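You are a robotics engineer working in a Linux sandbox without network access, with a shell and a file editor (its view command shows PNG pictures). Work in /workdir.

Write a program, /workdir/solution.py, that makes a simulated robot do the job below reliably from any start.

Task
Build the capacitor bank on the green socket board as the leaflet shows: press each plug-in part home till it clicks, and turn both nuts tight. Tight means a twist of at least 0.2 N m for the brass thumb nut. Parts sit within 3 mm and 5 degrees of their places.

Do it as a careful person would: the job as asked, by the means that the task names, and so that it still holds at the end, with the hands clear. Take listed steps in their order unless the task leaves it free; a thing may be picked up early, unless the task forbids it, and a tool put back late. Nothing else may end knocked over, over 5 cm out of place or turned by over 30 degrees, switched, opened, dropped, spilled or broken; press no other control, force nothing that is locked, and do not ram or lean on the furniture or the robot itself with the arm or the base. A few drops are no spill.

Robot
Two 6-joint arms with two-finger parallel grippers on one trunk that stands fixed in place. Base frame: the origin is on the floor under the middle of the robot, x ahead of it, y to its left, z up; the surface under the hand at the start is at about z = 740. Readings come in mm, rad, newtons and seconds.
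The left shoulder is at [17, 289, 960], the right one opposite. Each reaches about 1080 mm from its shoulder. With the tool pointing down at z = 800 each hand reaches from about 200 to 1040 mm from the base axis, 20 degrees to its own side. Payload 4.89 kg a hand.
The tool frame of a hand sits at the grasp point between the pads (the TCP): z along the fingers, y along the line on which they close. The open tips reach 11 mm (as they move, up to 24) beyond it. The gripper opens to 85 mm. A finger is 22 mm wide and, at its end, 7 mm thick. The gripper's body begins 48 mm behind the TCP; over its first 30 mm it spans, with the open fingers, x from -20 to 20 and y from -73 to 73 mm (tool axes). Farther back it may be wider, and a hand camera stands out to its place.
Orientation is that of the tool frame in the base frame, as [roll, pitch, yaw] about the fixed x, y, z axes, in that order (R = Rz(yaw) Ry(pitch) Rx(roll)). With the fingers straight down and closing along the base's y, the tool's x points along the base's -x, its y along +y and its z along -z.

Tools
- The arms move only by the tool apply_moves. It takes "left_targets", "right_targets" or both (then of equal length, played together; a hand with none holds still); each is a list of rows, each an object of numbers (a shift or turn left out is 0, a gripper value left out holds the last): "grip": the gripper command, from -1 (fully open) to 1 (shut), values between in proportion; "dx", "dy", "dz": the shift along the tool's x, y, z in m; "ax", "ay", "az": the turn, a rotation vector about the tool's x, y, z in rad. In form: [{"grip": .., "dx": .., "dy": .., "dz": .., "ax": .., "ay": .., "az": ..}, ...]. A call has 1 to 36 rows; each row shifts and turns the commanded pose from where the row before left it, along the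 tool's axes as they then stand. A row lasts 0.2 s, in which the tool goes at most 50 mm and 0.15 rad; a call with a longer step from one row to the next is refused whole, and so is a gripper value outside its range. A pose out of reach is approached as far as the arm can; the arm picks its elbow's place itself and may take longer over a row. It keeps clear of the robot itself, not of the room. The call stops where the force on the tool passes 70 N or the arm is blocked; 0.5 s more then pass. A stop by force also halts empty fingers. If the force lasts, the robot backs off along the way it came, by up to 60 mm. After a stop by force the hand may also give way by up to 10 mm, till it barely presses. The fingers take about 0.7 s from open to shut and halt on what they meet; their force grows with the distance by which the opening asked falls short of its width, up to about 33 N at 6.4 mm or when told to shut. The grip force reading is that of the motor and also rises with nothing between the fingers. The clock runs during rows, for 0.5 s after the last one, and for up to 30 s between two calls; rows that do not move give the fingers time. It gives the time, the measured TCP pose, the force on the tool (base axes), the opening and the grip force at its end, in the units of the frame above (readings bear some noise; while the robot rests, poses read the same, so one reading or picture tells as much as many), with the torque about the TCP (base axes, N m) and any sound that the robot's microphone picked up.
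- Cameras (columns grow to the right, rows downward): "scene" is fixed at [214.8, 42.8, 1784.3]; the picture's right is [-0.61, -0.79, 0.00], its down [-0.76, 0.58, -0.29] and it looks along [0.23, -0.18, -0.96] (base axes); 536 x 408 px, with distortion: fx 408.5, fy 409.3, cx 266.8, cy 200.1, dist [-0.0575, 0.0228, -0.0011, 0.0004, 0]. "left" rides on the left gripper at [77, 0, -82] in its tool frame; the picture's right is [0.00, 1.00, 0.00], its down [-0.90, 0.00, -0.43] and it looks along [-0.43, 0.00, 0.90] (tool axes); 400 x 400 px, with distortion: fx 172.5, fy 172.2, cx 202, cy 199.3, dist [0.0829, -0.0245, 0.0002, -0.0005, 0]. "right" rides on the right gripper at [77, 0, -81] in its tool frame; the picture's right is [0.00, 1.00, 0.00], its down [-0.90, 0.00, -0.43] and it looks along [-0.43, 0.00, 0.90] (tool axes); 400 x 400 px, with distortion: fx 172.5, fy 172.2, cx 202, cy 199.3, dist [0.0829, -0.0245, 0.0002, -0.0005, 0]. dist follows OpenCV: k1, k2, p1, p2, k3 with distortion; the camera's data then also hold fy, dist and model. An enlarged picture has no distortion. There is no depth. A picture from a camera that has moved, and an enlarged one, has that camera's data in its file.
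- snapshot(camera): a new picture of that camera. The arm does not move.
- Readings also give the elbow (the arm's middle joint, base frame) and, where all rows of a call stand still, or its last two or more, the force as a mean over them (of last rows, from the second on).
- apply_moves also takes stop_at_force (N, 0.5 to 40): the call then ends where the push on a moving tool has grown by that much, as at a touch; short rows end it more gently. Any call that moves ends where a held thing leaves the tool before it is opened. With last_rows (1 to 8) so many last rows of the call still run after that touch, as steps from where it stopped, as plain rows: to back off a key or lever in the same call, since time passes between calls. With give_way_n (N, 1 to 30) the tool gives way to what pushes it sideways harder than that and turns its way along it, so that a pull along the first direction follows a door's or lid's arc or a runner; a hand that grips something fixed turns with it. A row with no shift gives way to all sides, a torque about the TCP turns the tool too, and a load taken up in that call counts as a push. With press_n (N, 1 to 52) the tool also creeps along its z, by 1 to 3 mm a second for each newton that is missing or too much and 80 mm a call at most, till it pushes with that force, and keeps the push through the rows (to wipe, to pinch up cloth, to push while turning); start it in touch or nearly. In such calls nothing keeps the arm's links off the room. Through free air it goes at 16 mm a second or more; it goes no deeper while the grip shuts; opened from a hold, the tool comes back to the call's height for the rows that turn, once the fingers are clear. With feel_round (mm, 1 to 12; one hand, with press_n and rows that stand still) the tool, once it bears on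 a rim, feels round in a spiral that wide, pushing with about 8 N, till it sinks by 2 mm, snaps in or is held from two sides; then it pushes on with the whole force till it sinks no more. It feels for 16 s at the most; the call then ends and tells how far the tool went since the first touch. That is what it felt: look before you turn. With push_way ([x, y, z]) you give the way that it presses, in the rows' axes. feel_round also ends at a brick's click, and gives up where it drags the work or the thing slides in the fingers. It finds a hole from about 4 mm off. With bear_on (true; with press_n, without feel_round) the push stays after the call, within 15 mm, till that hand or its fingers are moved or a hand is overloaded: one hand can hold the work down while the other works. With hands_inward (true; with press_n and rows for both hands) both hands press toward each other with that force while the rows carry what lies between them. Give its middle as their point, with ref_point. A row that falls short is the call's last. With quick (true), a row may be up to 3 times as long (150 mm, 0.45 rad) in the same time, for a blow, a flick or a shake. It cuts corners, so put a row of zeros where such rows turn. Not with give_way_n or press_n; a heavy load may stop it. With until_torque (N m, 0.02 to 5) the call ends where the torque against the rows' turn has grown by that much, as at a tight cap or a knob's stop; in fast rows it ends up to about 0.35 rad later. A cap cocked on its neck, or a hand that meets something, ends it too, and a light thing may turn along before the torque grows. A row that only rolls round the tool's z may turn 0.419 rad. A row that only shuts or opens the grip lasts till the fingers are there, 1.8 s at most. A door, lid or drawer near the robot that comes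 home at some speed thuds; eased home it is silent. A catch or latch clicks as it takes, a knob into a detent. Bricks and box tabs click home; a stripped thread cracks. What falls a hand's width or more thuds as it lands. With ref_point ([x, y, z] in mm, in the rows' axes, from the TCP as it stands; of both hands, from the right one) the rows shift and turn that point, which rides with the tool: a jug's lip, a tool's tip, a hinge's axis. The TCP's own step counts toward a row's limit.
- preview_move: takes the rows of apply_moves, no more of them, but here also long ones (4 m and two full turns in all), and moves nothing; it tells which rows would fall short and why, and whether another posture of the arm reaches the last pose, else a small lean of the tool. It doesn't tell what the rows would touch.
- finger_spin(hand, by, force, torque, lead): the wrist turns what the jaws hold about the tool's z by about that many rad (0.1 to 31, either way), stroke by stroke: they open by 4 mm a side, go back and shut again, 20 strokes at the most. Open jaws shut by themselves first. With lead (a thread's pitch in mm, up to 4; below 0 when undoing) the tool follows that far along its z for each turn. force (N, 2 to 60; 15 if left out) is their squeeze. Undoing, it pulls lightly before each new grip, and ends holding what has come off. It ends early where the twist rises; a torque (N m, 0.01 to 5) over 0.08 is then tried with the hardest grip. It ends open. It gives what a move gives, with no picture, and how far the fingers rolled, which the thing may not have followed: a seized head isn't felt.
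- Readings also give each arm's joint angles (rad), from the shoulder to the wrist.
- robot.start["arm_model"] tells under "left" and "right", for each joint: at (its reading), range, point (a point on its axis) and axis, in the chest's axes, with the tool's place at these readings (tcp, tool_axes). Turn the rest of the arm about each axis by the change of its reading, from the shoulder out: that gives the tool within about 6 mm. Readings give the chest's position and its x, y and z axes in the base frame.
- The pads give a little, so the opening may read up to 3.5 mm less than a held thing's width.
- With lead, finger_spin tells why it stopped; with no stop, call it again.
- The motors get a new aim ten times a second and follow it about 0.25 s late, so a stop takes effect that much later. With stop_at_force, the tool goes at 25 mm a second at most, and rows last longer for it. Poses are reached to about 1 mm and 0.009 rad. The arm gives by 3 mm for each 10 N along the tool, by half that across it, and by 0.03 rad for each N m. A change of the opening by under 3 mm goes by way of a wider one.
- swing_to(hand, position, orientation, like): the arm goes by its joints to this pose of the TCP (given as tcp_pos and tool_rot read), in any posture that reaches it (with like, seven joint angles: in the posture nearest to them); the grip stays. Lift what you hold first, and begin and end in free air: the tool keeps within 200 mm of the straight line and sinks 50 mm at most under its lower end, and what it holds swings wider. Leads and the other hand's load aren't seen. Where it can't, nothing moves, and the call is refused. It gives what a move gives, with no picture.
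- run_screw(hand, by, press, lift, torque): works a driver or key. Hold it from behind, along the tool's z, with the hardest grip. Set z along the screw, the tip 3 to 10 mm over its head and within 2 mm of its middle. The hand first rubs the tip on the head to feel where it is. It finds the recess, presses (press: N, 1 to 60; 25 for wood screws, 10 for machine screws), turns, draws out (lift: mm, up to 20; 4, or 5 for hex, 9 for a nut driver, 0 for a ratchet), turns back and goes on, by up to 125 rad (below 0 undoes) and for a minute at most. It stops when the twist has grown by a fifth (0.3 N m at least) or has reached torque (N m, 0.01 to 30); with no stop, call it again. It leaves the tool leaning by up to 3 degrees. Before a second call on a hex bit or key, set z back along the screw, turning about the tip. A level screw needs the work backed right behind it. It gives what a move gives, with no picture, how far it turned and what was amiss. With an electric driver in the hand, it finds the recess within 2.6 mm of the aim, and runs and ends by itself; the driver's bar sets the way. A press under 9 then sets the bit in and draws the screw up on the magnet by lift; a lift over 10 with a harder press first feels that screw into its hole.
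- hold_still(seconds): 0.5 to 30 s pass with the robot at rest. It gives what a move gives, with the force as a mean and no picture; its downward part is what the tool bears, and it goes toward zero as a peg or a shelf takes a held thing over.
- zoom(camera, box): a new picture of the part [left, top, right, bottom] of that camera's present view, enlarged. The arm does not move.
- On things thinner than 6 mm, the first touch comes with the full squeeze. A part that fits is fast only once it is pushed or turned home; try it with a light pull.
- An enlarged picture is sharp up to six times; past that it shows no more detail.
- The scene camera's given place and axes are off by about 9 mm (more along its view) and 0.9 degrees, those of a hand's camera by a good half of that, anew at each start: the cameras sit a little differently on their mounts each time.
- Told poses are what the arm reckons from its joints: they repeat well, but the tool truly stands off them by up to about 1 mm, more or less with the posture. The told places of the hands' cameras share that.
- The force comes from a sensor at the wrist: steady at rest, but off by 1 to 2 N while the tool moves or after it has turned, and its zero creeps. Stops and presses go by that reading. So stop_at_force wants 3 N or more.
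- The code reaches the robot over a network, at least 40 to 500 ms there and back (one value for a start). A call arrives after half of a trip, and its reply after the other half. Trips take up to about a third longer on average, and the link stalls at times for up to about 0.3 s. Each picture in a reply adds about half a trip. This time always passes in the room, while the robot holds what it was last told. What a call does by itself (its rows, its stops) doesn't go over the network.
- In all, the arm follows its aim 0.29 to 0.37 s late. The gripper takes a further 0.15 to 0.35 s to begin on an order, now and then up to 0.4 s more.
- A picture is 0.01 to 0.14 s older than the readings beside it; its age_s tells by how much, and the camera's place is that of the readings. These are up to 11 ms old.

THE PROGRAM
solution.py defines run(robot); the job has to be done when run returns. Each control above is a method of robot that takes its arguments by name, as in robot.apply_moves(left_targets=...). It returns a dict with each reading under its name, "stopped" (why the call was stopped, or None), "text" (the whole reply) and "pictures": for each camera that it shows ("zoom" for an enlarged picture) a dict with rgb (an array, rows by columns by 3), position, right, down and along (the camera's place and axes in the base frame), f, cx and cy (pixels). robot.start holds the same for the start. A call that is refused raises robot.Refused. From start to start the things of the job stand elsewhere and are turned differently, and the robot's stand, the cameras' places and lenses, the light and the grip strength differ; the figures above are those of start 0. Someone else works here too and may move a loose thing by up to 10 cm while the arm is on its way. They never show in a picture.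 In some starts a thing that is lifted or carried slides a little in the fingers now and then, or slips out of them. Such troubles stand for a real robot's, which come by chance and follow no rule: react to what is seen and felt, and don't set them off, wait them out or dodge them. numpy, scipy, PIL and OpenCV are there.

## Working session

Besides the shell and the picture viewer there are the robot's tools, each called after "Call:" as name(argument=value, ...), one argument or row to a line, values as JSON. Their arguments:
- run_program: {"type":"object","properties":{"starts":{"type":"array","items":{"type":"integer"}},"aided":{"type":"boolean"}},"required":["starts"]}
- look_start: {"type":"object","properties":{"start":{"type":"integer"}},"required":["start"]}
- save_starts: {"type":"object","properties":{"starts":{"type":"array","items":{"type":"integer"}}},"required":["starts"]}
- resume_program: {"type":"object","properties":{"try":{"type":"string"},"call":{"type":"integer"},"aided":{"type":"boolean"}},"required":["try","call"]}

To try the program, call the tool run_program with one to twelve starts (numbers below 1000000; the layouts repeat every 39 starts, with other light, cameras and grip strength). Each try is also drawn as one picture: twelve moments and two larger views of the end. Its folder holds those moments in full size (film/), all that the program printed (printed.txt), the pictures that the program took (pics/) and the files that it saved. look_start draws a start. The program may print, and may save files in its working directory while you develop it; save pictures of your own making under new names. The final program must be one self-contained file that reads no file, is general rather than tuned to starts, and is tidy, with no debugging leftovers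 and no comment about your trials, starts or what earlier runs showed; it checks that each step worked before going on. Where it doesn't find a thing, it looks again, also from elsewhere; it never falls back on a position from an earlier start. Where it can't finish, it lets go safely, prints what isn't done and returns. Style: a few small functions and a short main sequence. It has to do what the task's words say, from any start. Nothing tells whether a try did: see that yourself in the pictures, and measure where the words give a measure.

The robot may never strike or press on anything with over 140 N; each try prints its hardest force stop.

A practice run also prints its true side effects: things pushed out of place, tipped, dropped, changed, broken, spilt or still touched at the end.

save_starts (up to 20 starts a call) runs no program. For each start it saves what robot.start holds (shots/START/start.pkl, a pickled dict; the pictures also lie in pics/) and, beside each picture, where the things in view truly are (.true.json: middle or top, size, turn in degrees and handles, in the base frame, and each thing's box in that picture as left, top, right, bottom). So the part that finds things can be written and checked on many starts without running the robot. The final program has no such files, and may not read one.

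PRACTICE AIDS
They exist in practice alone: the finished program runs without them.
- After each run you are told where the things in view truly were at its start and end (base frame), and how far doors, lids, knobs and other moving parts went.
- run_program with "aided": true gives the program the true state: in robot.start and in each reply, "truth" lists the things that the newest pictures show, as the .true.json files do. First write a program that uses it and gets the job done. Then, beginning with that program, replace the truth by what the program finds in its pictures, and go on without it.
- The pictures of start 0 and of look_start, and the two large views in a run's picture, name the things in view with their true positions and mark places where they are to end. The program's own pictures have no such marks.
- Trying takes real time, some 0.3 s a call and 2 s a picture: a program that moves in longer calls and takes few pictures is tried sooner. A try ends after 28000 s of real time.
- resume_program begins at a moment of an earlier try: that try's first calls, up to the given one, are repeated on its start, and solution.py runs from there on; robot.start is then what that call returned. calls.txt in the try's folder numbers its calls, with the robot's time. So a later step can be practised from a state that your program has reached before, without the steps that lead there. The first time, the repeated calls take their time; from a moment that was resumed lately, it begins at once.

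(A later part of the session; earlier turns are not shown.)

```bash
cd /workdir; cat dev/p2.py
```

```text
# ---------------------------------------------------------------- shapes

class Prism:
    """A convex profile drawn out along z and put in place, with points along its edges."""

    def __init__(self, profile, low, high, place=np.eye(4), spacing=3.0):
        up = np.array([0.0, 0, 1])
        ring = np.c_[profile, np.zeros(len(profile))]
        ahead = np.roll(ring, -1, axis=0)
        sides = np.cross(ahead - ring, up) / norm(ahead - ring, axis=1, keepdims=True)
        self.vertices = carry(place, np.r_[ring + low * up, ring + high * up])
        self.normals = np.r_[sides, [up, -up]] @ place[:3, :3].T
        self.reaches = (self.vertices @ self.normals.T).max(0)
        rows = []
        for a, b, side, before in zip(ring, ahead, sides, np.roll(sides, 1, axis=0)):
            for start, end, other in ((a + low * up, b + low * up, -up), (a + high * up, b + high * up, up),
                                      (a + low * up, a + high * up, before)):
                count = max(1, round(norm(end - start) / spacing))
                rows += [(start + (end - start) * (i + 0.5) / count, (end - start) / norm(end - start), other, side)
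                         for i in range(count)]
        self.edges = np.array(rows) @ place[:3, :3].T   # point, direction and the two faces' normals
        self.edges[:, 0] += place[:3, 3]

    def distance(self, points):
        """How far points lie outside at least; below zero inside."""
        return (points @ self.normals.T - self.reaches).max(-1)


def block(low, high, place=np.eye(4), spacing=3.0):
    return Prism(corners(low[:2], high[:2])[[0, 2, 3, 1]], low[2], high[2], place, spacing)


def rod(radius, low, high, place=np.eye(4), facets=24, spacing=3.0):
    angles = np.arange(facets) * 2 * np.pi / facets
    return Prism(radius * np.c_[np.cos(angles), np.sin(angles)], low, high, place, spacing)


class Shape:
    """A thing made of prisms."""

    def __init__(self, bodies):
        self.bodies = bodies
        self.vertices = np.concatenate([body.vertices for body in bodies])
        self.skin = np.concatenate([self.vertices] + [body.edges[:, 0] for body in bodies])
        self.middle = (self.vertices.min(0) + self.vertices.max(0)) / 2
        self.size = np.ptp(self.vertices, axis=0)

    def distance(self, points):
        return np.min([body.distance(points) for body in self.bodies], axis=0)

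    def centre(self, pose):
        return carry(pose, self.middle)

    def lowest(self, pose):
        return carry(pose, self.vertices)[:, 2].min()

    def clearance(self, pose, things):
        """The least gap between this shape and the things, given as (shape, pose)."""
        least = 30.0
        for other, place in things:
            between = inv(place) @ pose
            for a, b, into_a in ((other, self, between), (self, other, inv(between))):
                points = carry(into_a, b.skin)
                points = points[(np.abs(points - a.middle) < a.size / 2 + max(least, 0)).all(1)]
                if len(points):
                    least = min(least, a.distance(points).min())
        return least


def lettering(lines, half_thickness):
    """Points on both broad faces of a part, and how much ink its label has at each."""
    half, top = max(line[1] for line in lines) + 1, max(line[3] for line in lines) + 1
    low = min(line[2] for line in lines) - 1
    x, z = np.meshgrid(np.arange(-half, half, 0.5), np.arange(low, top, 0.5))
    ink = np.zeros(x.shape, np.float32)
    for text, half_width, foot, head in lines:
        paper = cv2.putText(np.zeros((90, 700), np.uint8), text, (10, 70), cv2.FONT_HERSHEY_SIMPLEX, 2, 255, 7)
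        left, upper, width, height = cv2.boundingRect(paper)
        spots = np.dstack([left + (x / half_width + 1) * width / 2, upper + (head - z) / (head - foot) * height])
        ink += cv2.remap(cv2.GaussianBlur(paper, (0, 0), 4), spots.astype(np.float32), None, cv2.INTER_LINEAR)
    front = np.c_[x.ravel(), np.full(x.size, -half_thickness), z.ravel()]
    return (front, front * (-1, -1, 1)), ink.ravel()


class Kind(Shape):
    """A sort of part. Its frame sits in the middle of its underside: x along its width, z up."""

    def __init__(self, name, colour, bodies, bores=(), pin_x=None, label=None, spin=180, entry=9, rounding=0.8):
        super().__init__(bodies)
        self.name, self.colour, self.label, self.entry = name, colour, label, entry
        self.shade = {'yellow': 'warm', 'brass': 'warm', 'white': None}.get(colour, colour)
        self.spins = [turn('z', angle) for angle in range(0, 360, spin)]
        self.pins = [rod(1.5, -8, 0, shift(x), 6) for x in ((-pin_x, pin_x) if pin_x else ())]
        self.whole, self.pin_shape = Shape(bodies + self.pins), self.pins and Shape(self.pins)
        edges = np.concatenate([body.edges for body in bodies])
        for own, other in ((2, 3), (3, 2)):
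            edges = edges[self.distance(edges[:, 0] + 0.6 * edges[:, own] - 0.3 * edges[:, other]) > 0]
        rims = [bore.edges[np.abs((bore.edges[:, 2] * bore.edges[:, 3]).sum(1)) < 0.1] for bore in bores]
        self.edges = np.concatenate([edges] + [rim[:, [0, 1, 2, 2]] for rim in rims])
        self.sharp = np.arange(len(self.edges)) >= len(edges)
        self.sharp[:len(edges)] = (edges[:, 2] * edges[:, 3]).sum(1) < 0.5
        self.rounding = rounding * (self.sharp & (np.arange(len(self.edges)) < len(edges)))

    def spun(self, pose, rotation):
        """The pose turned about the part's own middle."""
        return pose @ frame(self.middle) @ rotation @ frame(-self.middle)

    def resting(self, rotation, x, y):
        """The part turned so, with its middle at x, y and its lowest point on the table."""
        middle = carry(rotation, self.middle)
        return shift(x - middle[0], y - middle[1], TABLE - self.whole.lowest(rotation)) @ rotation


class Part:
    """A loose part, with how surely it was seen."""

    def __init__(self, kind, pose, score):
        self.kind, self.pose, self.score = kind, pose, score
        self.centre, self.thing = kind.centre(pose), (kind.whole, pose)
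        self.sure = score > (0.82 if kind in (RESISTOR, NUT) else 0.72)


ACROSS = shift(z=19) @ turn('x', 90)
CAPACITOR = Kind('capacitor', 'yellow', [block((-21, -10, 0), (21, 10, 32))], pin_x=14, rounding=1.3,
                 label=lettering([('0.33 uF', 13.2, 18.5, 24), ('1200 V', 12, 10, 15.5)], 10))
SENSOR = Kind('sensor', 'blue', [block((-17, -8, 0), (17, 8, 18.5)), rod(15, -8, 8, ACROSS)],
              bores=[rod(5, -8, 8, ACROSS, 12)], pin_x=10, rounding=1.0)
RESISTOR = Kind('resistor', 'white', [block((-24, -7, 0), (24, 7, 18))], pin_x=18)
BAR = Kind('clamp bar', 'red', [block((-114, -11, 0), (114, 11, 10), spacing=5)],
           bores=[rod(3.65, 0, 10, shift(x), 12) for x in (-102, 102)], entry=21)
NUT = Kind('thumb nut', 'brass', [rod(13, 8, 18), rod(9, 0, 8)], bores=[rod(3.3, 0, 18, facets=12)], spin=15, entry=11)
KINDS = [BAR, CAPACITOR, SENSOR, NUT, RESISTOR]

# The board's frame sits in its middle at the height of the sockets' tops, y along the capacitors' row.
CAPACITOR_SEATS = [shift(20, y) for y in (70, 42, 14, -14, -42, -70)]
SENSOR_SEAT = shift(-38, 52) @ turn('z', 90)
RESISTOR_SEAT = shift(-38, -52) @ turn('z', 90)
STEPS = ([(CAPACITOR, seat) for seat in CAPACITOR_SEATS] + [(SENSOR, SENSOR_SEAT), (RESISTOR, RESISTOR_SEAT)]
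         + [(BAR, shift(20, 0, 33) @ turn('z', 90))] + [(NUT, shift(20, y, 43)) for y in (102, -102)])
HOLES = np.array([carry(seat, (side * pin_x, 0, -0.3)) for side in (-1, 1) for seat, pin_x in
                  [(seat, 14) for seat in CAPACITOR_SEATS] + [(SENSOR_SEAT, 10), (RESISTOR_SEAT, 18)]])
PLATE = Kind('board', 'green', [block((-60, -120, -22), (60, 120, -12), spacing=6)], rounding=0)
BOARD = Shape(PLATE.bodies + [block((-3, -84, -12), (43, 84, 0), spacing=6), block((-49, 32, -12), (-27, 72, 0)),
                              block((-48, -78, -12), (-28, -26, 0))]
              + [rod(radius, -12, top, shift(20, y), 6) for y in (-102, 102) for radius, top in ((7, 33), (4, 54))])
BAR_REST = Shape([block((-70, -6, -10), (70, 6, -3))] + [block((x - 7, -27, -10), (x + 7, 27, 0)) for x in (-75, 75)])
PALM = Shape([block((-20, -73, -80), (20, 73, -42))])
LEAFLET = Shape([Prism([(0, 0), (150, 0), (135, 266)], -211, 211, turn('x', 90), 8)])
CHART = Shape([Prism([(190, -22), (390, -22), (340, 280)], 455, 900, turn('x', 90), 12)])   # in the board's frame


def tip(gap):
    """How far the fingers reach beyond the tool's grasp point at this opening."""
    return 24 - 57.15 * (1 - np.sqrt(1 - (gap / 114.3 - 0.122) ** 2))


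@functools.cache
def fingers(width, play=0):
    """The room that the fingers take up as they close on this width from so far off each side."""
    end = tip(width)
    return Shape([block((-11, width / 2, end - 38), (11, width / 2 + play + thickness, end - short), turn('z', side))
                  for thickness, short in ((7, 0), (13, 6)) for side in (0, 180)])


@functools.cache
def hand(width, play):
    """The fingers, their links, the gripper's body, the camera and the wrist."""
    half, end = width / 2 + play, tip(width)
    links = np.array([(half + 13, end - 35), (half + 31.5, end - 45), (68, -62), (68, -93)])
    links = cv2.convexHull(np.r_[links, links * (-1, 1)].astype(np.float32))[:, 0]
    return Shape(fingers(width, play).bodies + [
        Prism(links, -14, 14, turn('z', 90) @ turn('x', 90), 6),
        block((-20, -half - 13, -80), (20, half + 13, end - 38), spacing=6),
        block((-53, -22, -110), (0, 22, -74), spacing=10), block((0, -23, -113), (108, 23, -66), spacing=10),
        rod(45, -150, -78, facets=12, spacing=12), rod(62, -310, -150, facets=12, spacing=20)])


# ---------------------------------------------------------------- pictures

def ramp(values, zero, one):
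    return np.clip((values - zero) / (one - zero), 0, 1)


def disc(radius):
    return cv2.getStructuringElement(cv2.MORPH_ELLIPSE, (2 * round(radius) + 1,) * 2)


COLOURS = {   # from how much redder and yellower than the table a pixel is, and how much brighter
    'yellow': lambda red, yellow, bright: ramp(yellow, 0.35, 0.65) * ramp(red, 0.5, 0.35),
    'brass': lambda red, yellow, bright: ramp(yellow + ramp(bright, 0, 0.3) * 0.2, 0.2, 0.45) * ramp(red, 0.55, 0.4),
    'warm': lambda red, yellow, bright: ramp(yellow + ramp(bright, 0, 0.3) * 0.15, 0.15, 0.4) * ramp(red, 0.8, 0.6),
    'blue': lambda red, yellow, bright: ramp(-red, 0.1, 0.25) * ramp(-yellow, 0.15, 0.35),
    'red': lambda red, yellow, bright: ramp(red, 0.55, 0.8) * ramp(yellow, 0.5, 0.3),
    'green': lambda red, yellow, bright: ramp(-red, 0.1, 0.25) * ramp(yellow, -0.2, -0.1),
    'pink': lambda red, yellow, bright: ramp(red, 0.1, 0.2) * ramp(red, 0.7, 0.6) * ramp(yellow, 0.05, -0.05),
    'white': lambda red, yellow, bright: (ramp(-yellow - red, 0.02, 0.07) * ramp(np.hypot(red, yellow), 0.3, 0.2)
                                          * ramp(bright, -0.5, 0)),
    'table': lambda red, yellow, bright: ramp(np.hypot(red, yellow * 0.6), 0.16, 0.1) * ramp(bright, -1.5, -1.2),
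    'marked': lambda red, yellow, bright: ramp(np.hypot(red, yellow), 0.03, 0.07),
}


class View:
    """A picture from a hand camera, with the pose that the hand had."""

    def __init__(self, arm, picture):
        self.arm, self.told = arm, arm.told
        self.focus, self.centre = picture['f'], (picture['cx'], picture['cy'])
        self.rgb = cv2.GaussianBlur(picture['rgb'].astype(np.float32), (0, 0), 0.7)
        logs = np.log(cv2.GaussianBlur(self.rgb, (0, 0), 0.8) + 8)
        self.tints = np.dstack([logs[..., 0] - logs[..., 1], logs[..., 1] - logs[..., 2],
                                logs[..., 1] - np.percentile(logs[..., 1], 65)]).astype(np.float32)
        self.masks, self.in_front = {}, []

    @property
    def camera(self):
        return frame(self.arm.offset) @ self.told @ self.arm.mount

    def project(self, points):
        seen = carry(inv(self.camera), points)
        return seen[..., :2] / np.maximum(seen[..., 2:], 1) * self.focus + self.centre

    def sample(self, image, points):
        """The image's values where these points appear; not a number outside the picture."""
        spots = self.project(points).astype(np.float32)
        rows = spots.reshape(-1, spots.shape[-2], 2)
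        values = np.concatenate([cv2.remap(image, rows[first:first + 30000], None, cv2.INTER_LINEAR,
                                           borderValue=(np.nan,) * 4) for first in range(0, len(rows), 30000)])
        return values.reshape(spots.shape[:-1] + image.shape[2:])

    def mask(self, colour):
        if colour not in self.masks:
            tints = self.tints - np.r_[self.arm.table_tint, 0].astype(np.float32)
            self.masks[colour] = COLOURS[colour](*tints.transpose(2, 0, 1)).astype(np.float32)
        return self.masks[colour]

    def pixel(self, point):
        """The size of a pixel at this point."""
        return carry(inv(self.camera), point)[2] / self.focus

    def silhouette(self, points):
        """Which pixels a convex thing with these corners covers."""
        hull = cv2.convexHull(np.clip(self.project(points), -1e4, 1e4).round().astype(np.int32))
        covered = cv2.fillConvexPoly(np.zeros(self.rgb.shape[:2], np.uint8), hull, 1)
        return cv2.dilate(covered, np.ones((5, 5))) > 0

    def floor(self, things):
        """For each pixel, how high the thing that it shows may be; the line of sight is free above that."""
        heights = np.full(self.rgb.shape[:2], TABLE + 75, np.float32)
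        for colour, height in (('yellow', 22), ('pink', 16), ('green', 11), ('table', 0)):
            heights[self.mask(colour) > 0.5] = TABLE + height
        for shape, pose in things:
            for body in shape.bodies:
                points = carry(pose, body.vertices)
                covered = self.silhouette(points)
                heights[covered] = np.minimum(heights[covered], TABLE if shape is LEAFLET else points[:, 2].max())
        pixel = (self.camera[2, 3] - TABLE) / self.focus
        return cv2.dilate(cv2.erode(heights, disc(3 / pixel)), disc(4 / pixel))

    def dark_spots(self, radius):
        """The middles of small dark spots of about this radius in pixels."""
        grey = self.rgb.max(axis=2)
        depth = 1 - grey / np.maximum(cv2.morphologyEx(grey, cv2.MORPH_CLOSE, disc(2.5 * radius)), 30)
        labels, count = ndimage.label(depth > 0.4)
        areas = np.bincount(labels.ravel()) / (np.pi * radius ** 2)
        wanted = [i for i in range(1, count + 1) if 0.2 < areas[i] < 4]
        return np.reshape(ndimage.center_of_mass(depth - 0.35, labels, wanted), (-1, 2))[:, ::-1]


class Plan:
    """How much of a colour the views show over a stretch of the table, seen from above."""
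    CELL = 2.0

    def __init__(self, views, colour, low, high, z, things=()):
        self.low = np.array(low[:2], float)
        x, y = np.meshgrid(*(np.arange(a, b, self.CELL) for a, b in zip(low[:2], high[:2])), indexing='ij')
< truncated lines 279-334 >
...de in (-1, 1))
    one, other = view.sample(view.rgb, inner), view.sample(view.rgb, outer)
    strength = norm(one - other, axis=2) / (7 + 0.04 * norm(one + other, axis=2))
    if colour:
        within, beyond = (view.sample(view.mask(colour), line) for line in (inner, outer))
        strength *= np.where(outline[:, None], ramp(within, 0, 0.6) * (1 - 0.5 * ramp(beyond, 0.7, 1)),
                             ramp(np.maximum(within, beyond), 0, 0.6))
    return strength


def refine(kind, pose, views, play=(10, 10, 6, 20, 20, 20), axes=np.eye(4), reaches=(7, 7, 5, 5, 3, 3, 2, 1.3, 1.3)):
    """Moves the pose till the part's edges lie on those in the views; play tells how free it is along the axes."""
    stiffness = np.diag(1 / np.r_[play[:3], np.radians(play[3:])] ** 2)
    gone = np.zeros(6)
    for reach in reaches:
        pivot = frame(kind.centre(pose), axes[:3, :3])
        slopes, misses, trusts = [], [], []
        for view in views:
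            points, across, weights, outline = visible_edges(kind, pose, view)
            pixel = view.pixel(pivot[:3, 3])
            offsets = np.linspace(-1, 1, 25) * max(reach, 2 * pixel)
            strength = np.nan_to_num(edge_strength(view, kind.shade, points, across, outline, offsets,
                                                   max(1.3 * pixel, 0.4, reach / 8)))
            best = (np.sqrt(strength) * np.exp(-0.35 * np.linspace(-1, 1, 25) ** 2)).argmax(1)
            local = across @ pivot[:3, :3]
            slopes.append(np.c_[local, np.cross(carry(inv(pivot), points), local)])
            misses.append(offsets[best])
            trusts.append(weights * ramp(strength[np.arange(len(best)), best], 0.25, 1.2))
        slopes, misses, trusts = (np.concatenate(parts) for parts in (slopes, misses, trusts))
        step = np.zeros(6)
        for scale in (reach, reach / 3, reach / 4):
            weighted = slopes.T * trusts / (1 + ((misses - slopes @ step) / scale) ** 2) / 4
            step = np.linalg.solve(weighted @ slopes + stiffness, weighted @ misses - stiffness @ gone)
        gone += step
        pose = pivot @ nudge(step) @ inv(pivot) @ pose
    return pose


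def agreement(kind, pose, views):
    """From 0 to 1, how well the part's edges show in the views at this pose."""
    shares = []
    for view in views:
        points, across, weights, outline = visible_edges(kind, pose, view)
        pixel = view.pixel(kind.centre(pose))
        offsets = np.array([-1, 0, 1, -4, 4]) * max(0.2 + 0.5 * pixel, 0.5)
        strength = edge_strength(view, kind.shade, points, across, outline, offsets, max(1.3 * pixel, 0.4))
        strength = strength[:, :3].max(1) - 0.6 * strength[:, 3:].min(1)
        seen = np.isfinite(strength)
        if seen.mean() > 0.6:
            shares.append(np.average(ramp(strength[seen], 0.2, 0.9), weights=weights[seen]))
    return np.mean(shares) if shares else 0.0


def pin_evidence(kind, pose, views):
    """How clearly the pins and the label show where this pose has them."""
    evidence = 0.0
    for view in views:
        eye = carry(inv(pose), view.camera[:3, 3])
        for pin in kind.pins:
            points = pin.vertices.mean(0) + np.outer((-2.5, -1, 0.5, 2), (0, 0, 1))
            rays = (eye - points) / norm(eye - points, axis=1, keepdims=True)
            free = kind.distance(points + rays * np.arange(2, 40, 3)[:, None, None]).min(0) > 0.5
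            across = np.cross((0, 0, 1), rays)
            across = across / norm(across, axis=1, keepdims=True) @ pose[:3, :3].T
            strength = np.nan_to_num(edge_strength(view, None, carry(pose, points), across, None,
                                                   np.linspace(-2.5, 2.5, 11), 0.8))
            both_sides = np.minimum(strength[:, :5].max(1), strength[:, 6:].max(1))
            evidence += np.mean(free * (ramp(both_sides, 0.3, 1.2) - 0.35)) / 2
        if kind.label and abs(eye[1]) > 0.4 * norm(eye):
            faces, ink = kind.label
            shade = view.sample(view.rgb, carry(pose, faces[int(eye[1] > 0)]))[:, 0]
            if np.isfinite(shade).all() and shade.std() > 0:
                evidence += np.corrcoef(-shade, ink)[0, 1] - 0.2
    return evidence / len(views)


def merit(kind, pose, views):
    """Ranks the poses of a part: they must match the views and must not reach into the table."""
    sunk = TABLE - kind.whole.lowest(pose)
    upright = pose[2, 2] * (-0.04 if kind is NUT else 0.02)   # a nut on its head passes for an upright one
    return likeness(kind, pose, views) + 0.25 * pin_evidence(kind, pose, views) + upright - 0.05 * max(sunk - 1.5, 0)


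def flips(kind, pose):
    return [pose, kind.spun(pose, turn('y', 180))] if kind.pins and len(kind.bodies) == 1 else [pose]


def levelled(kind, pose):
    """The pose turned about the part's middle till its lowest face is level."""
    upright = pose[:3, np.abs(pose[2, :3]).argmax()]
    axis = np.cross(upright, (0, 0, np.sign(upright[2])))
    pivot = frame(kind.centre(pose))
    return pivot @ nudge(np.r_[0, 0, 0, axis / np.sinc(np.arcsin(norm(axis)) / np.pi)]) @ inv(pivot) @ pose


def settle(kind, pose, views):
    """Polishes a fit, and takes the part as level where that matches the views as well."""
    pose = refine(kind, pose, views, reaches=(3, 2, 2, 2, 1.3, 1.3, 1.3))
    level = refine(kind, levelled(kind, pose), views, (3, 3, 3, 0.01, 0.01, 5), reaches=(3, 2, 2, 1.3, 1.3))
    as_good = agreement(kind, level, views) > agreement(kind, pose, views) - 0.04
    return level if as_good or apart(level, pose)[1] < 9 else pose


def likeness(kind, pose, views):
    """From 0 to 1, how surely the views show such a part there. A flat nut must show its dark bore."""
    inside = carry(pose, kind.middle + (kind.skin - kind.middle) * np.array([0.5, 0.8])[:, None, None])
    fills = np.array([view.sample(view.mask(kind.colour), inside) for view in views])
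    fill = np.nansum(fills) / max(np.isfinite(fills).sum(), 1)
    score = agreement(kind, pose, views) * ramp(fill, 0, 0.35 if kind.colour == 'white' else 0.85)
    if kind is NUT and abs(pose[2, 2]) > 0.3:
        face = 18 if pose[2, 2] > 0 else 0
        points = carry(pose, [(0, 0, face), (7, 0, face), (-7, 0, face), (0, 7, face), (0, -7, face)])
        shades = np.array([view.sample(view.rgb, points)[:, 0] for view in views])
        score *= 0.7 + 0.3 * np.nan_to_num(ramp(shades[:, 0] / shades[:, 1:].min(1), 0.9, 0.6)).max()
    return score


def fit_in_fingers(kind, expected, tool, views):
    """The pose of a held part: the expected one, unless the views show that it has slid between the pads."""
    pivot = frame(kind.centre(expected), tool[:3, :3])
    tilt = 4 if kind is BAR else 20

    def fit(x, z, angle, play, reaches):
        seed = pivot @ shift(x, 0, z) @ turn('y', angle) @ inv(pivot) @ expected
        return refine(kind, seed, views, play, tool, reaches)

    def worth(pose):
        slide = norm(kind.centre(pose) - pivot[:3, 3]) + apart(pose, expected)[1]
        return agreement(kind, pose, views) + 0.04 * (pose is unmoved) - slide / 150

    unmoved = fit(0, 0, 0, (0.5, 0.3, 0.5, 0.3, 0.4, 0.3), (2, 1.3, 1, 1))
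    near = [fit(x, z, 0, (2, 0.3, 2, 0.3, 1.5, 0.3), (3, 2, 2, 1.3, 1, 1))
            for x, z in ((0, 0), (3, 0), (-3, 0), (0, 3), (0, 7))]
    far = [fit(x, z, angle, (8, 0.3, 8, 0.5, 20, 0.5), (5, 4, 3, 3, 2, 2, 1.3, 1, 1, 1))
           for x, z, angle in itertools.product((0, -7, 7), (0, 7), (0, -tilt, tilt))]
    return max([unmoved] + near + far, key=worth)


def within(points, things, margin=2):
    return np.any([shape.distance(carry(inv(pose), points)) < margin for shape, pose in things], axis=0)


def ground(point, things):
    """How far above the table something rests that lies on these things at this point."""
    heights = np.arange(0, 66)
    return (heights * within(np.r_[point[:2], TABLE] + np.outer(heights, (0, 0, 1)), things, 0.5)).max()


def find_parts(kind, views, low, high, things):
    """The parts of this kind on a stretch of the table, apart from the things known already."""
    margin = kind.size.max() / 2 + 16
    plan = Plan(views, kind.colour, low - margin, high + margin, TABLE + 16, things)
    tilts = [turn('x', a) for a in ((0, 90) if kind is BAR else (0, 55, 90, 125, 180))]
    tilts += [] if kind in (BAR, NUT) else [turn('y', 90)]
    yaws = np.arange(0, 180, 3) if kind is BAR else np.arange(0, 360, 15)
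    matches = [plan.match(carry(tilt, kind.vertices - kind.middle), yaws) for tilt in tilts]
    overall = np.max([scores for scores, _ in matches], axis=0)
    inside = ((plan.points[..., :2] > low) & (plan.points[..., :2] < high)).all(2)
    peaks = np.argwhere((overall == ndimage.maximum_filter(overall, 9)) & (overall > 0.3) & inside)
    peaks = [(i, j) for i, j in peaks if not within(plan.points[i, j], [t for t in things if t[0] is not BOARD])]
    found = []
    for i, j in sorted(peaks, key=lambda cell: -overall[cell])[:16]:
        near = [view for view in views if np.isfinite(view.sample(view.rgb, plan.points[i, j][None])).all()] or views
        window = np.s_[max(i - 3, 0):i + 4, max(j - 3, 0):j + 4]
        poses, raised = [], shift(z=ground(plan.points[i, j], things))
        for tilt, (scores, turns) in zip(tilts, matches):
            cell = np.unravel_index(scores[window].argmax(), scores[window].shape)
            for flip in (0,) if kind is BAR else (0, 180):
                seed = kind.resting(turn('z', turns[window][cell] + flip) @ tilt, *plan.points[window][cell][:2])
                poses += flips(kind, refine(kind, raised @ seed, near))
            if kind is NUT:
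                poses.append(refine(kind, raised @ seed, near, (10, 10, 0.3, 0.3, 0.3, 20)))
        pose = settle(kind, max(poses, key=lambda pose: merit(kind, pose, near)), near)
        found.append(Part(kind, pose, likeness(kind, pose, near)))
    distinct = []
    for part in sorted(found, key=lambda part: -part.score):
        if part.score > 0.5 and not within(part.centre, things + [other.thing for other in distinct]):
            distinct.append(part)
    return distinct


# ---------------------------------------------------------------- the board and the cameras

def match_holes(view, board, doubt):
    """Which of the board's holes the view shows, and where; they may lie off by the doubt."""
    pixel = view.pixel(board[:3, 3])
    expected, spots = view.project(carry(board, HOLES)), view.dark_spots(1.7 / pixel)
    basis = np.c_[expected, np.ones(len(HOLES))]
    slides = (spots[:, None] - expected).reshape(-1, 2)
    best, most = (np.zeros(0, int), np.zeros((0, 2))), 10
    for slide in slides[norm(slides, axis=1) * pixel < doubt]:
        moved = expected + slide
        for tolerance in (8, 5, 3, 2):
            gaps = norm(moved[:, None] - spots, axis=2) * pixel
            which = np.flatnonzero(gaps.min(1) < min(tolerance, doubt))
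            where = spots[gaps.argmin(1)[which]]
            if len(which) > 5:
                moved = basis @ np.linalg.lstsq(basis[which], where, rcond=None)[0]
        worth = ramp(gaps.min(1), 3, 0).sum()
        if worth > most:
            best, most = (which, where), worth
    return best


def calibrate(arms, views, board):
    """Fits the board's pose, both cameras' mounts and the offset between the arms to the holes seen."""
    mounts = [arm.mount for arm in arms]
    spread = np.r_[50, 50, 1, 5, ([7] * 3 + [0.012] * 3) * 2, [0.7] * 3]

    def adopt(values):
        for arm, mount, change in zip(arms, mounts, (values[4:10], values[10:16])):
            arm.mount, arm.offset = mount @ nudge(change), values[16:] * arm.side / 2
        return frame(values[:3]) @ board @ turn('z', values[3])

    def misses(values):
        holes = carry(adopt(values), HOLES)
        return np.concatenate([(view.project(holes[which]) - spots).ravel() * view.pixel(board[:3, 3]) / 0.7
                               for view, (which, spots) in zip(views, sightings)] + [values / spread])

    values = np.zeros(len(spread))
    for doubt in (30, 5, 2):
        sightings = [match_holes(view, adopt(values), doubt) for view in views]
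        values = least_squares(misses, values, x_scale=spread, loss='soft_l1').x
    useful = [view.arm for view, (which, _) in zip(views, sightings) if len(which)]
    if min(map(useful.count, arms)) < 4 or np.abs(values / spread).max() > 5 or misses(values).std() > 0.7:
        adopt(np.zeros(len(spread)))
        raise Trouble('the holes of the board do not show clearly')
    return adopt(values)


def learn_table_tint(arm, views):
    """Notes the colour that the table in front of the robot has in this arm's camera."""
    x, y = np.meshgrid(np.arange(320, 560, 4), np.arange(-50, 250, 4) * arm.side)
    points = np.dstack([x, y, np.full(x.shape, TABLE)])
    tints = np.concatenate([view.sample(view.tints, points) for view in views if view.arm is arm])
    arm.table_tint = np.nanmedian(tints, axis=(0, 1))[:2]


def find_plate(views, low, high):
    """The pose of the board from its green plate, and how well that shows."""
    rough, _ = Plan(views, 'green', low, high, TABLE + 10).best(60, 120, np.arange(-40, 41, 2), 10)
    pose = refine(PLATE, at_height(rough, SOCKET_TOP), views, (10, 10, 0.01, 0.01, 0.01, 5))
    return pose, agreement(PLATE, pose, views)


def find_leaflet(views, board):
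    """The pose of the leaflet's foot, from the lines printed between its panels."""
    up, across = np.arange(14, 140, 14), np.arange(-190, 200, 20)
    lines = np.array([(0, y, z) for y in np.arange(-202, 203, 101) for z in up]
                     + [(0, y, z) for y in across for z in (0, 8, 145)])
    lines = carry(turn('y', 27), lines)
    ridges = []
    for view in views:
        grey = view.rgb.mean(2)
        depth = 1 - grey / np.maximum(cv2.morphologyEx(grey, cv2.MORPH_CLOSE, np.ones((7, 7))), 30)
        paper = ramp(ndimage.grey_opening(grey, 3) / np.percentile(grey, 80), 0.4, 0.6)
        ridges.append((ramp(depth, 0.02, 0.1) * paper).astype(np.float32))
    best = np.array([150.0, 0, 0])
    for steps, counts in (((4, 4, 1.5), (16, 28, 7)), ((1, 1, 0.4), (9, 4, 4))):
        grid = best + steps * (np.indices(2 * np.array(counts) + 1).reshape(3, -1).T - counts)
        turned = {yaw: carry(turn('z', yaw), lines) for yaw in set(grid[:, 2])}
        points = np.array([turned[yaw] + (x, y, 0) for x, y, yaw in grid]) + (*board[:2, 3], TABLE)
        total, count = 0, 0
        for view, ridge in zip(views, ridges):
            size = int(1.2 * steps[0] / view.pixel(board[:3, 3])) | 1
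            values = view.sample(cv2.dilate(ridge, np.ones((size, size))) - cv2.blur(ridge, (31, 31)), points)
            total, count = total + np.nansum(values, 1), count + np.isfinite(values).sum(1)
        scores = total / (count + 60)
        best = grid[scores.argmax()]
    if scores.max() < 0.11:
        raise Trouble('the leaflet does not show clearly')
    return shift(*board[:2, 3] + best[:2], TABLE) @ turn('z', best[2])
```

```bash
cd /workdir; sed -n 277,336p dev/p2.py; cat dev/p3.py
```

```text
        self.low = np.array(low[:2], float)
        x, y = np.meshgrid(*(np.arange(a, b, self.CELL) for a, b in zip(low[:2], high[:2])), indexing='ij')
        self.points = np.dstack([x, y, np.full(x.shape, z)])
        masks = [view.mask(colour).copy() for view in views]
        for (shape, pose), (view, mask) in itertools.product(things, zip(views, masks)):
            if shape is LEAFLET or isinstance(shape, Kind):
                mask[view.silhouette(carry(pose, shape.vertices))] = np.nan
        layers = np.array([view.sample(mask, self.points) for view, mask in zip(views, masks)])
        self.values = (np.nansum(layers, 0) / np.maximum(np.isfinite(layers).sum(0), 1)).astype(np.float32)

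    def match(self, outline, yaws, margin=6):
        """For each cell, how well the outline fits there with a free margin round it, and at which yaw."""
        half = int((norm(outline[:, :2], axis=1).max() + margin) / self.CELL) + 2
        scores = []
        for yaw in yaws:
            hull = cv2.convexHull(((carry(turn('z', yaw), outline)[:, 1::-1] / self.CELL + half) * 16).astype(np.int32))
            inner = cv2.fillConvexPoly(np.zeros((2 * half + 1,) * 2, np.float32), hull, 1, shift=4)
            ring = cv2.dilate(inner, disc(margin / self.CELL)) - inner
            scores.append(cv2.filter2D(self.values, -1, inner / inner.sum() - 0.6 * ring / ring.sum(),
                                       borderType=cv2.BORDER_CONSTANT))
        return np.max(scores, axis=0), np.array(yaws)[np.argmax(scores, axis=0)]

    def best(self, half_x, half_y, yaws, margin):
        """The pose and the score of the rectangle that fits best."""
        scores, turns = self.match(corners((-half_x, -half_y, 0), (half_x, half_y, 0)), yaws, margin)
        cell = np.unravel_index(scores.argmax(), scores.shape)
        return frame(self.points[cell]) @ turn('z', turns[cell]), scores[cell]


# ---------------------------------------------------------------- fitting parts to pictures

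def visible_edges(kind, pose, view):
    """Points on the edges that the view shows, the way across each, its weight, and whether it is outline."""
    points, along, one, other = kind.edges.transpose(1, 0, 2)
    rays = carry(inv(pose), view.camera[:3, 3]) - points
    rays /= norm(rays, axis=1, keepdims=True)
    facing = ((one * rays).sum(1) > 0) * 1 + ((other * rays).sum(1) > 0)
    shown = (facing == 1) | ((facing == 2) & kind.sharp)
    if len(kind.bodies) > 1:
        shown &= kind.distance(points + rays * np.array([2, 5, 9, 15])[:, None, None]).min(0) > -0.3
    for shape, place in view.in_front:
        sight = points[shown] + rays[shown] * np.arange(2, max(60, kind.size[0]), 4)[:, None, None]
        free = shape.distance(carry(inv(place) @ pose, sight)).min(0) > -0.5
        shown[shown] = free | ~free.any()
    across = np.cross(along, rays)
    weights = norm(across, axis=1) + 1e-9
    across *= (np.where((across * (one + other)).sum(1) < 0, -1, 1) / weights)[:, None]
    overhang = np.abs((one * across).sum(1)) + np.abs((other * across).sum(1)) - 1
    rounding = np.where(facing == 1, overhang, 0.3 * ((one + other) * across).sum(1)) * kind.rounding
    points = points - across * rounding[:, None]
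    groups, weights = np.abs(along[shown]).argmax(1), weights[shown]
    weights = weights * (weights.sum() / 3 + 5) / (np.bincount(groups, weights)[groups] + 5)   # short edges count too
    return carry(pose, points[shown]), across[shown] @ pose[:3, :3].T, weights, facing[shown] == 1


def edge_strength(view, colour, points, across, outline, offsets, half):
    """How strong an edge of a thing of this colour each point has, at each offset across it."""
    inner, outer = (points[:, None] + across[:, None] * (offsets + side * half)[:, None] for side in (-1, 1))
    one, other = view.sample(view.rgb, inner), view.sample(view.rgb, outer)
    strength = norm(one - other, axis=2) / (7 + 0.04 * norm(one + other, axis=2))


# ---------------------------------------------------------------- planning grips

PAD = np.array([(x, 0, -z) for x in range(-10, 11, 2) for z in range(3, 37, 2)], float)
APPROACH = 35
HANDOVER = 1.5


class Grip:
    """A way to hold a part: the tool's pose in the part's frame. The firmer the hold, the lower its cost."""

    def __init__(self, kind, pose):
        self.kind, self.pose = kind, pose
        self.width = round(kind.size[np.abs(pose[:3, 1]).argmax()])
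        self.lean = np.degrees(np.arccos(np.clip(-pose[2, 2], -1, 1)))
        pads = PAD + (0, 0, tip(self.width))
        touching = np.all([kind.distance(carry(pose, pads + (0, side * (self.width / 2 - 1.2), 0))) < 0
                           for side in (-1, 1)], axis=0)
        part = carry(inv(pose), np.r_[[kind.middle], kind.whole.vertices])
        self.area, self.off_centre, depth = 4 * touching.sum(), abs(part[0, 0]), tip(self.width) - part[:, 2].min()
        self.cost = np.inf
        if self.area > 40 and depth < 36:
            self.cost = 200 / self.area + norm(pads[touching].mean(0) - part[0]) / 25 + depth / 100

    def seating_cost(self):
        """How ill this grip suits putting the part in its place."""
        most_lean, most_off = (4, 2) if self.kind is NUT else (22, 40 if self.kind is BAR else 9)
        if self.lean > most_lean or self.off_centre > most_off or self.kind is CAPACITOR and self.width < 40:
            return np.inf
        return self.cost + self.lean / 20 + self.off_centre / 8


@functools.cache
def grips(kind):
    """All the usable ways to hold a part of this kind."""
    closings = [turn('z', 90), np.eye(4), turn('x', 90)]
    places = list(itertools.product((0, -8, 8, -15, 15), (-9, -6, -3, 0, 3, 5, 7, 10, 13)))
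    if kind is NUT:
        closings, places = kind.spins[:12] + closings[2:], [(0, depth) for depth in (-3, 0, 3, 5, 6.5)]
    found = []
    for closing, angle in itertools.product(closings, range(0, 360, 15)):
        axes = frame(kind.middle) @ closing @ turn('y', angle)
        width = kind.size[np.abs(axes[:3, 1]).argmax()]
        for across, depth in places:
            pose = axes @ shift(across, 0, depth - tip(min(width, 80)))
            if width < 60 and Grip(kind, pose).cost < np.inf and (
                    not kind.pins or fingers(round(width), 7).clearance(pose, [(kind.pin_shape, np.eye(4))]) > 2):
                found += [Grip(kind, pose), Grip(kind, pose @ turn('z', 180))]
    return found


def sweep(tool):
    """Poses along the last stretch of a hand's way to a part."""
    return [tool @ shift(z=-back) for back in (0, APPROACH / 2, APPROACH)]


@functools.cache
def can_share(giving, taking, spare=True):
    """Whether two hands can hold a part together, and come and go; with room to spare, or only just."""
    margin = spare * (0.7 if giving.kind is NUT else 3)
    angle = np.degrees(np.arccos(np.clip(giving.pose[:3, 2] @ taking.pose[:3, 2], -1, 1)))
    pairs = [(giving.pose, pose) for pose in sweep(taking.pose)] + [(sweep(giving.pose)[1], taking.pose)]
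    return 55 < angle < 155 and all(
        model(giving.width, 5).clearance(one, [(model(taking.width, 5), other)]) > margin
        for model in (fingers, hand) for one, other in pairs)


def meeting(giver, giving, taker, taking):
    """Where to hold a part so that both arms reach it with these grips, or None."""
    a, b = giving.pose[:3, 2], taking.pose[:3, 2]
    across, down = (a - b) / norm(a - b), (a + b) / norm(a + b)
    axes = np.diag((giver.side, -giver.side, -1)) @ np.array([np.cross(across, down), across, down])
    for yaw, roll in itertools.product((0, 30, -30), (0, 20, -20)):
        pose = shift(430) @ turn('z', yaw) @ turn('x', roll) @ frame(axes=axes) @ frame(-giving.kind.middle)
        lowest = min(giving.kind.whole.lowest(pose), *(hand(grip.width, 7).lowest(pose @ grip.pose)
                                                       for grip in (giving, taking)))
        pose = shift(z=FREE_AIR - lowest) @ pose
        if all(arm.reaches(*(pose @ grip.pose @ shift(z=-back) for back in (0, 45, 90)))
               for arm, grip in ((giver, giving), (taker, taking))):
            return pose
    return None


class Surroundings:
    """The room round a loose part: the things known to be there, and what fresh views show to be free."""

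    def __init__(self, part, things, views):
        self.part, self.things, self.views = part, things, views
        self.floors = [view.floor(things + [part.thing]) for view in views]

    def admit(self, shape, pose, margin):
        points = carry(pose, shape.skin)
        points = points[points[:, 2] < TABLE + 77]
        points = points[self.part.kind.distance(carry(inv(self.part.pose), points)) > 3.4]
        seen_free = not len(points) or np.any([view.sample(floor, points) < points[:, 2] - 1
                                               for view, floor in zip(self.views, self.floors)], axis=0).all()
        return seen_free and shape.clearance(shift(z=margin - 1) @ pose, self.things) > margin


Route = collections.namedtuple('Route', 'cost grip meeting')
Pick = collections.namedtuple('Pick', 'cost arm grip play part views')


class Planner:
    """Chooses the grips that bring a part from the table to one seat."""

    def __init__(self, bench, kind, place):
        self.bench, self.arms, self.kind, self.place = bench, bench.arms, kind, place
        self.finals = sorted((grip for grip in grips(kind) if grip.seating_cost < np.inf and grip.off_centre < 1),
                             key=lambda grip: grip.seating_cost)
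        self.relays = sorted((grip for grip in grips(kind) if kind is NUT and grip.width < 20),
                             key=lambda grip: grip.cost)   # a nut is turned over by way of a grip on its faces
        self.route, self.failed = functools.cache(self.route), []

    @property
    def seat(self):
        return self.bench.board @ self.place

    def other(self, arm):
        return self.arms[arm is self.arms[0]]

    def seated(self, arm, grip):
        """The tool's pose when the part, held so, is in its seat; None where that cannot be."""
        if grip.seating_cost < np.inf:
            tools = [self.seat @ spin @ grip.pose for spin in self.kind.spins]
            for tool in sorted(tools, key=lambda tool: apart(tool, DOWN)[1] + apart(tool, arm.tool)[1] / 2):
                room = hand(grip.width, 4).clearance(shift(z=2) @ tool, self.bench.fixed)
                if room > 3 and arm.reaches(tool, shift(z=80) @ tool):
                    return tool
        return None

    def route(self, arm, grip):
        """How to go on with a part held so: with this grip, with the other hand's, or by laying it aside."""
        taker = self.other(arm)
        best = Route(self.finals[0].seating_cost + 5, None, None)
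        if grip.seating_cost < best.cost and self.seated(arm, grip) is not None:
            best = Route(grip.seating_cost, grip, None)
        for taking in self.finals + self.relays:
            relay = taking.seating_cost == np.inf
            cost = HANDOVER + (self.finals[0].seating_cost + 1.5 * HANDOVER if relay else taking.seating_cost)
            if cost < best.cost and can_share(grip, taking) and (relay or self.seated(taker, taking) is not None):
                pose = meeting(arm, grip, taker, taking)
                if pose is not None:
                    return Route(cost, taking, pose)
        return best

    def pick(self, room):
        """The best way to lift a part, or None if it is hemmed in."""
        part, options, best = room.part, [], None
        if self.kind.whole.clearance(shift(z=8) @ self.bench.way_out(part) @ part.pose, room.things) < -2:
            return None
        for grip in grips(self.kind):
            tool = part.pose @ grip.pose
            if tool[2, 2] < -0.75 and fingers(grip.width, 4).lowest(tool) > TABLE + 2:
                cost = grip.cost + np.arccos(min(-tool[2, 2], 1)) * 2.5 + apart(tool, DOWN)[1] / 600
                cost += 2 * sum(max(apart(tool, failed)) < 10 for failed in self.failed)
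                onward = min(grip.seating_cost, self.finals[0].seating_cost + HANDOVER)
                options += [(cost + extra, onward, grip, play, margin)
                            for extra, play, margin in ((0, 7, 5), (0.5, 5, 3), (1.2, 3.5, 1.2))]
        for cost, onward, grip, play, margin in sorted(options, key=lambda option: option[0] + option[1]):
            if best and cost + onward > best.cost:
                break
            tool = part.pose @ grip.pose
            if all(room.admit(hand(grip.width, play), pose, margin) for pose in sweep(tool)):
                for arm in self.arms:
                    if arm.reaches(sweep(tool)[-1], tool, shift(z=110) @ tool):
                        total = cost + max(0, -arm.side * tool[1, 3]) / 300 + self.route(arm, grip).cost
                        if not best or total < best.cost:
                            best = Pick(total, arm, grip, play, part, room.views)
        return best

    def drag(self, room):
        """An arm, a pose for its shut fingertips on a hemmed-in part, and a shift that draws the part clear."""
        part, ways = room.part, []
        for heading in range(0, 360, 20):
            way = turn('z', heading)[:3, 0]
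            poses = [frame(way * length + (0, 0, 4)) @ part.pose for length in (10, 20, 30, 40)]
            inward = way[:2] @ ((self.seat[0, 3] - 150, self.seat[1, 3]) - part.centre[:2])
            if inward > 0 and all(room.admit(self.kind, pose, -1) for pose in poses):
                ways.append((self.kind.clearance(poses[-1], room.things), way * 40))
        top = (*part.centre[:2], carry(part.pose, self.kind.vertices)[:, 2].max())
        for _, way in sorted(ways, key=lambda option: -option[0]):
            for tilt, yaw, arm in itertools.product((0, -15, 15, -30), range(0, 360, 30), self.arms):
                tool = frame(top) @ turn('z', yaw) @ DOWN @ turn('y', tilt) @ shift(z=-tip(0))
                poses = [frame(way * share + (0, 0, 4)) @ tool for share in (0, 0.5, 1)]
                if all(room.admit(hand(0, 0), pose, 3) for pose in poses) and arm.reaches(*poses):
                    return arm, tool, frame(way)
        return None
```

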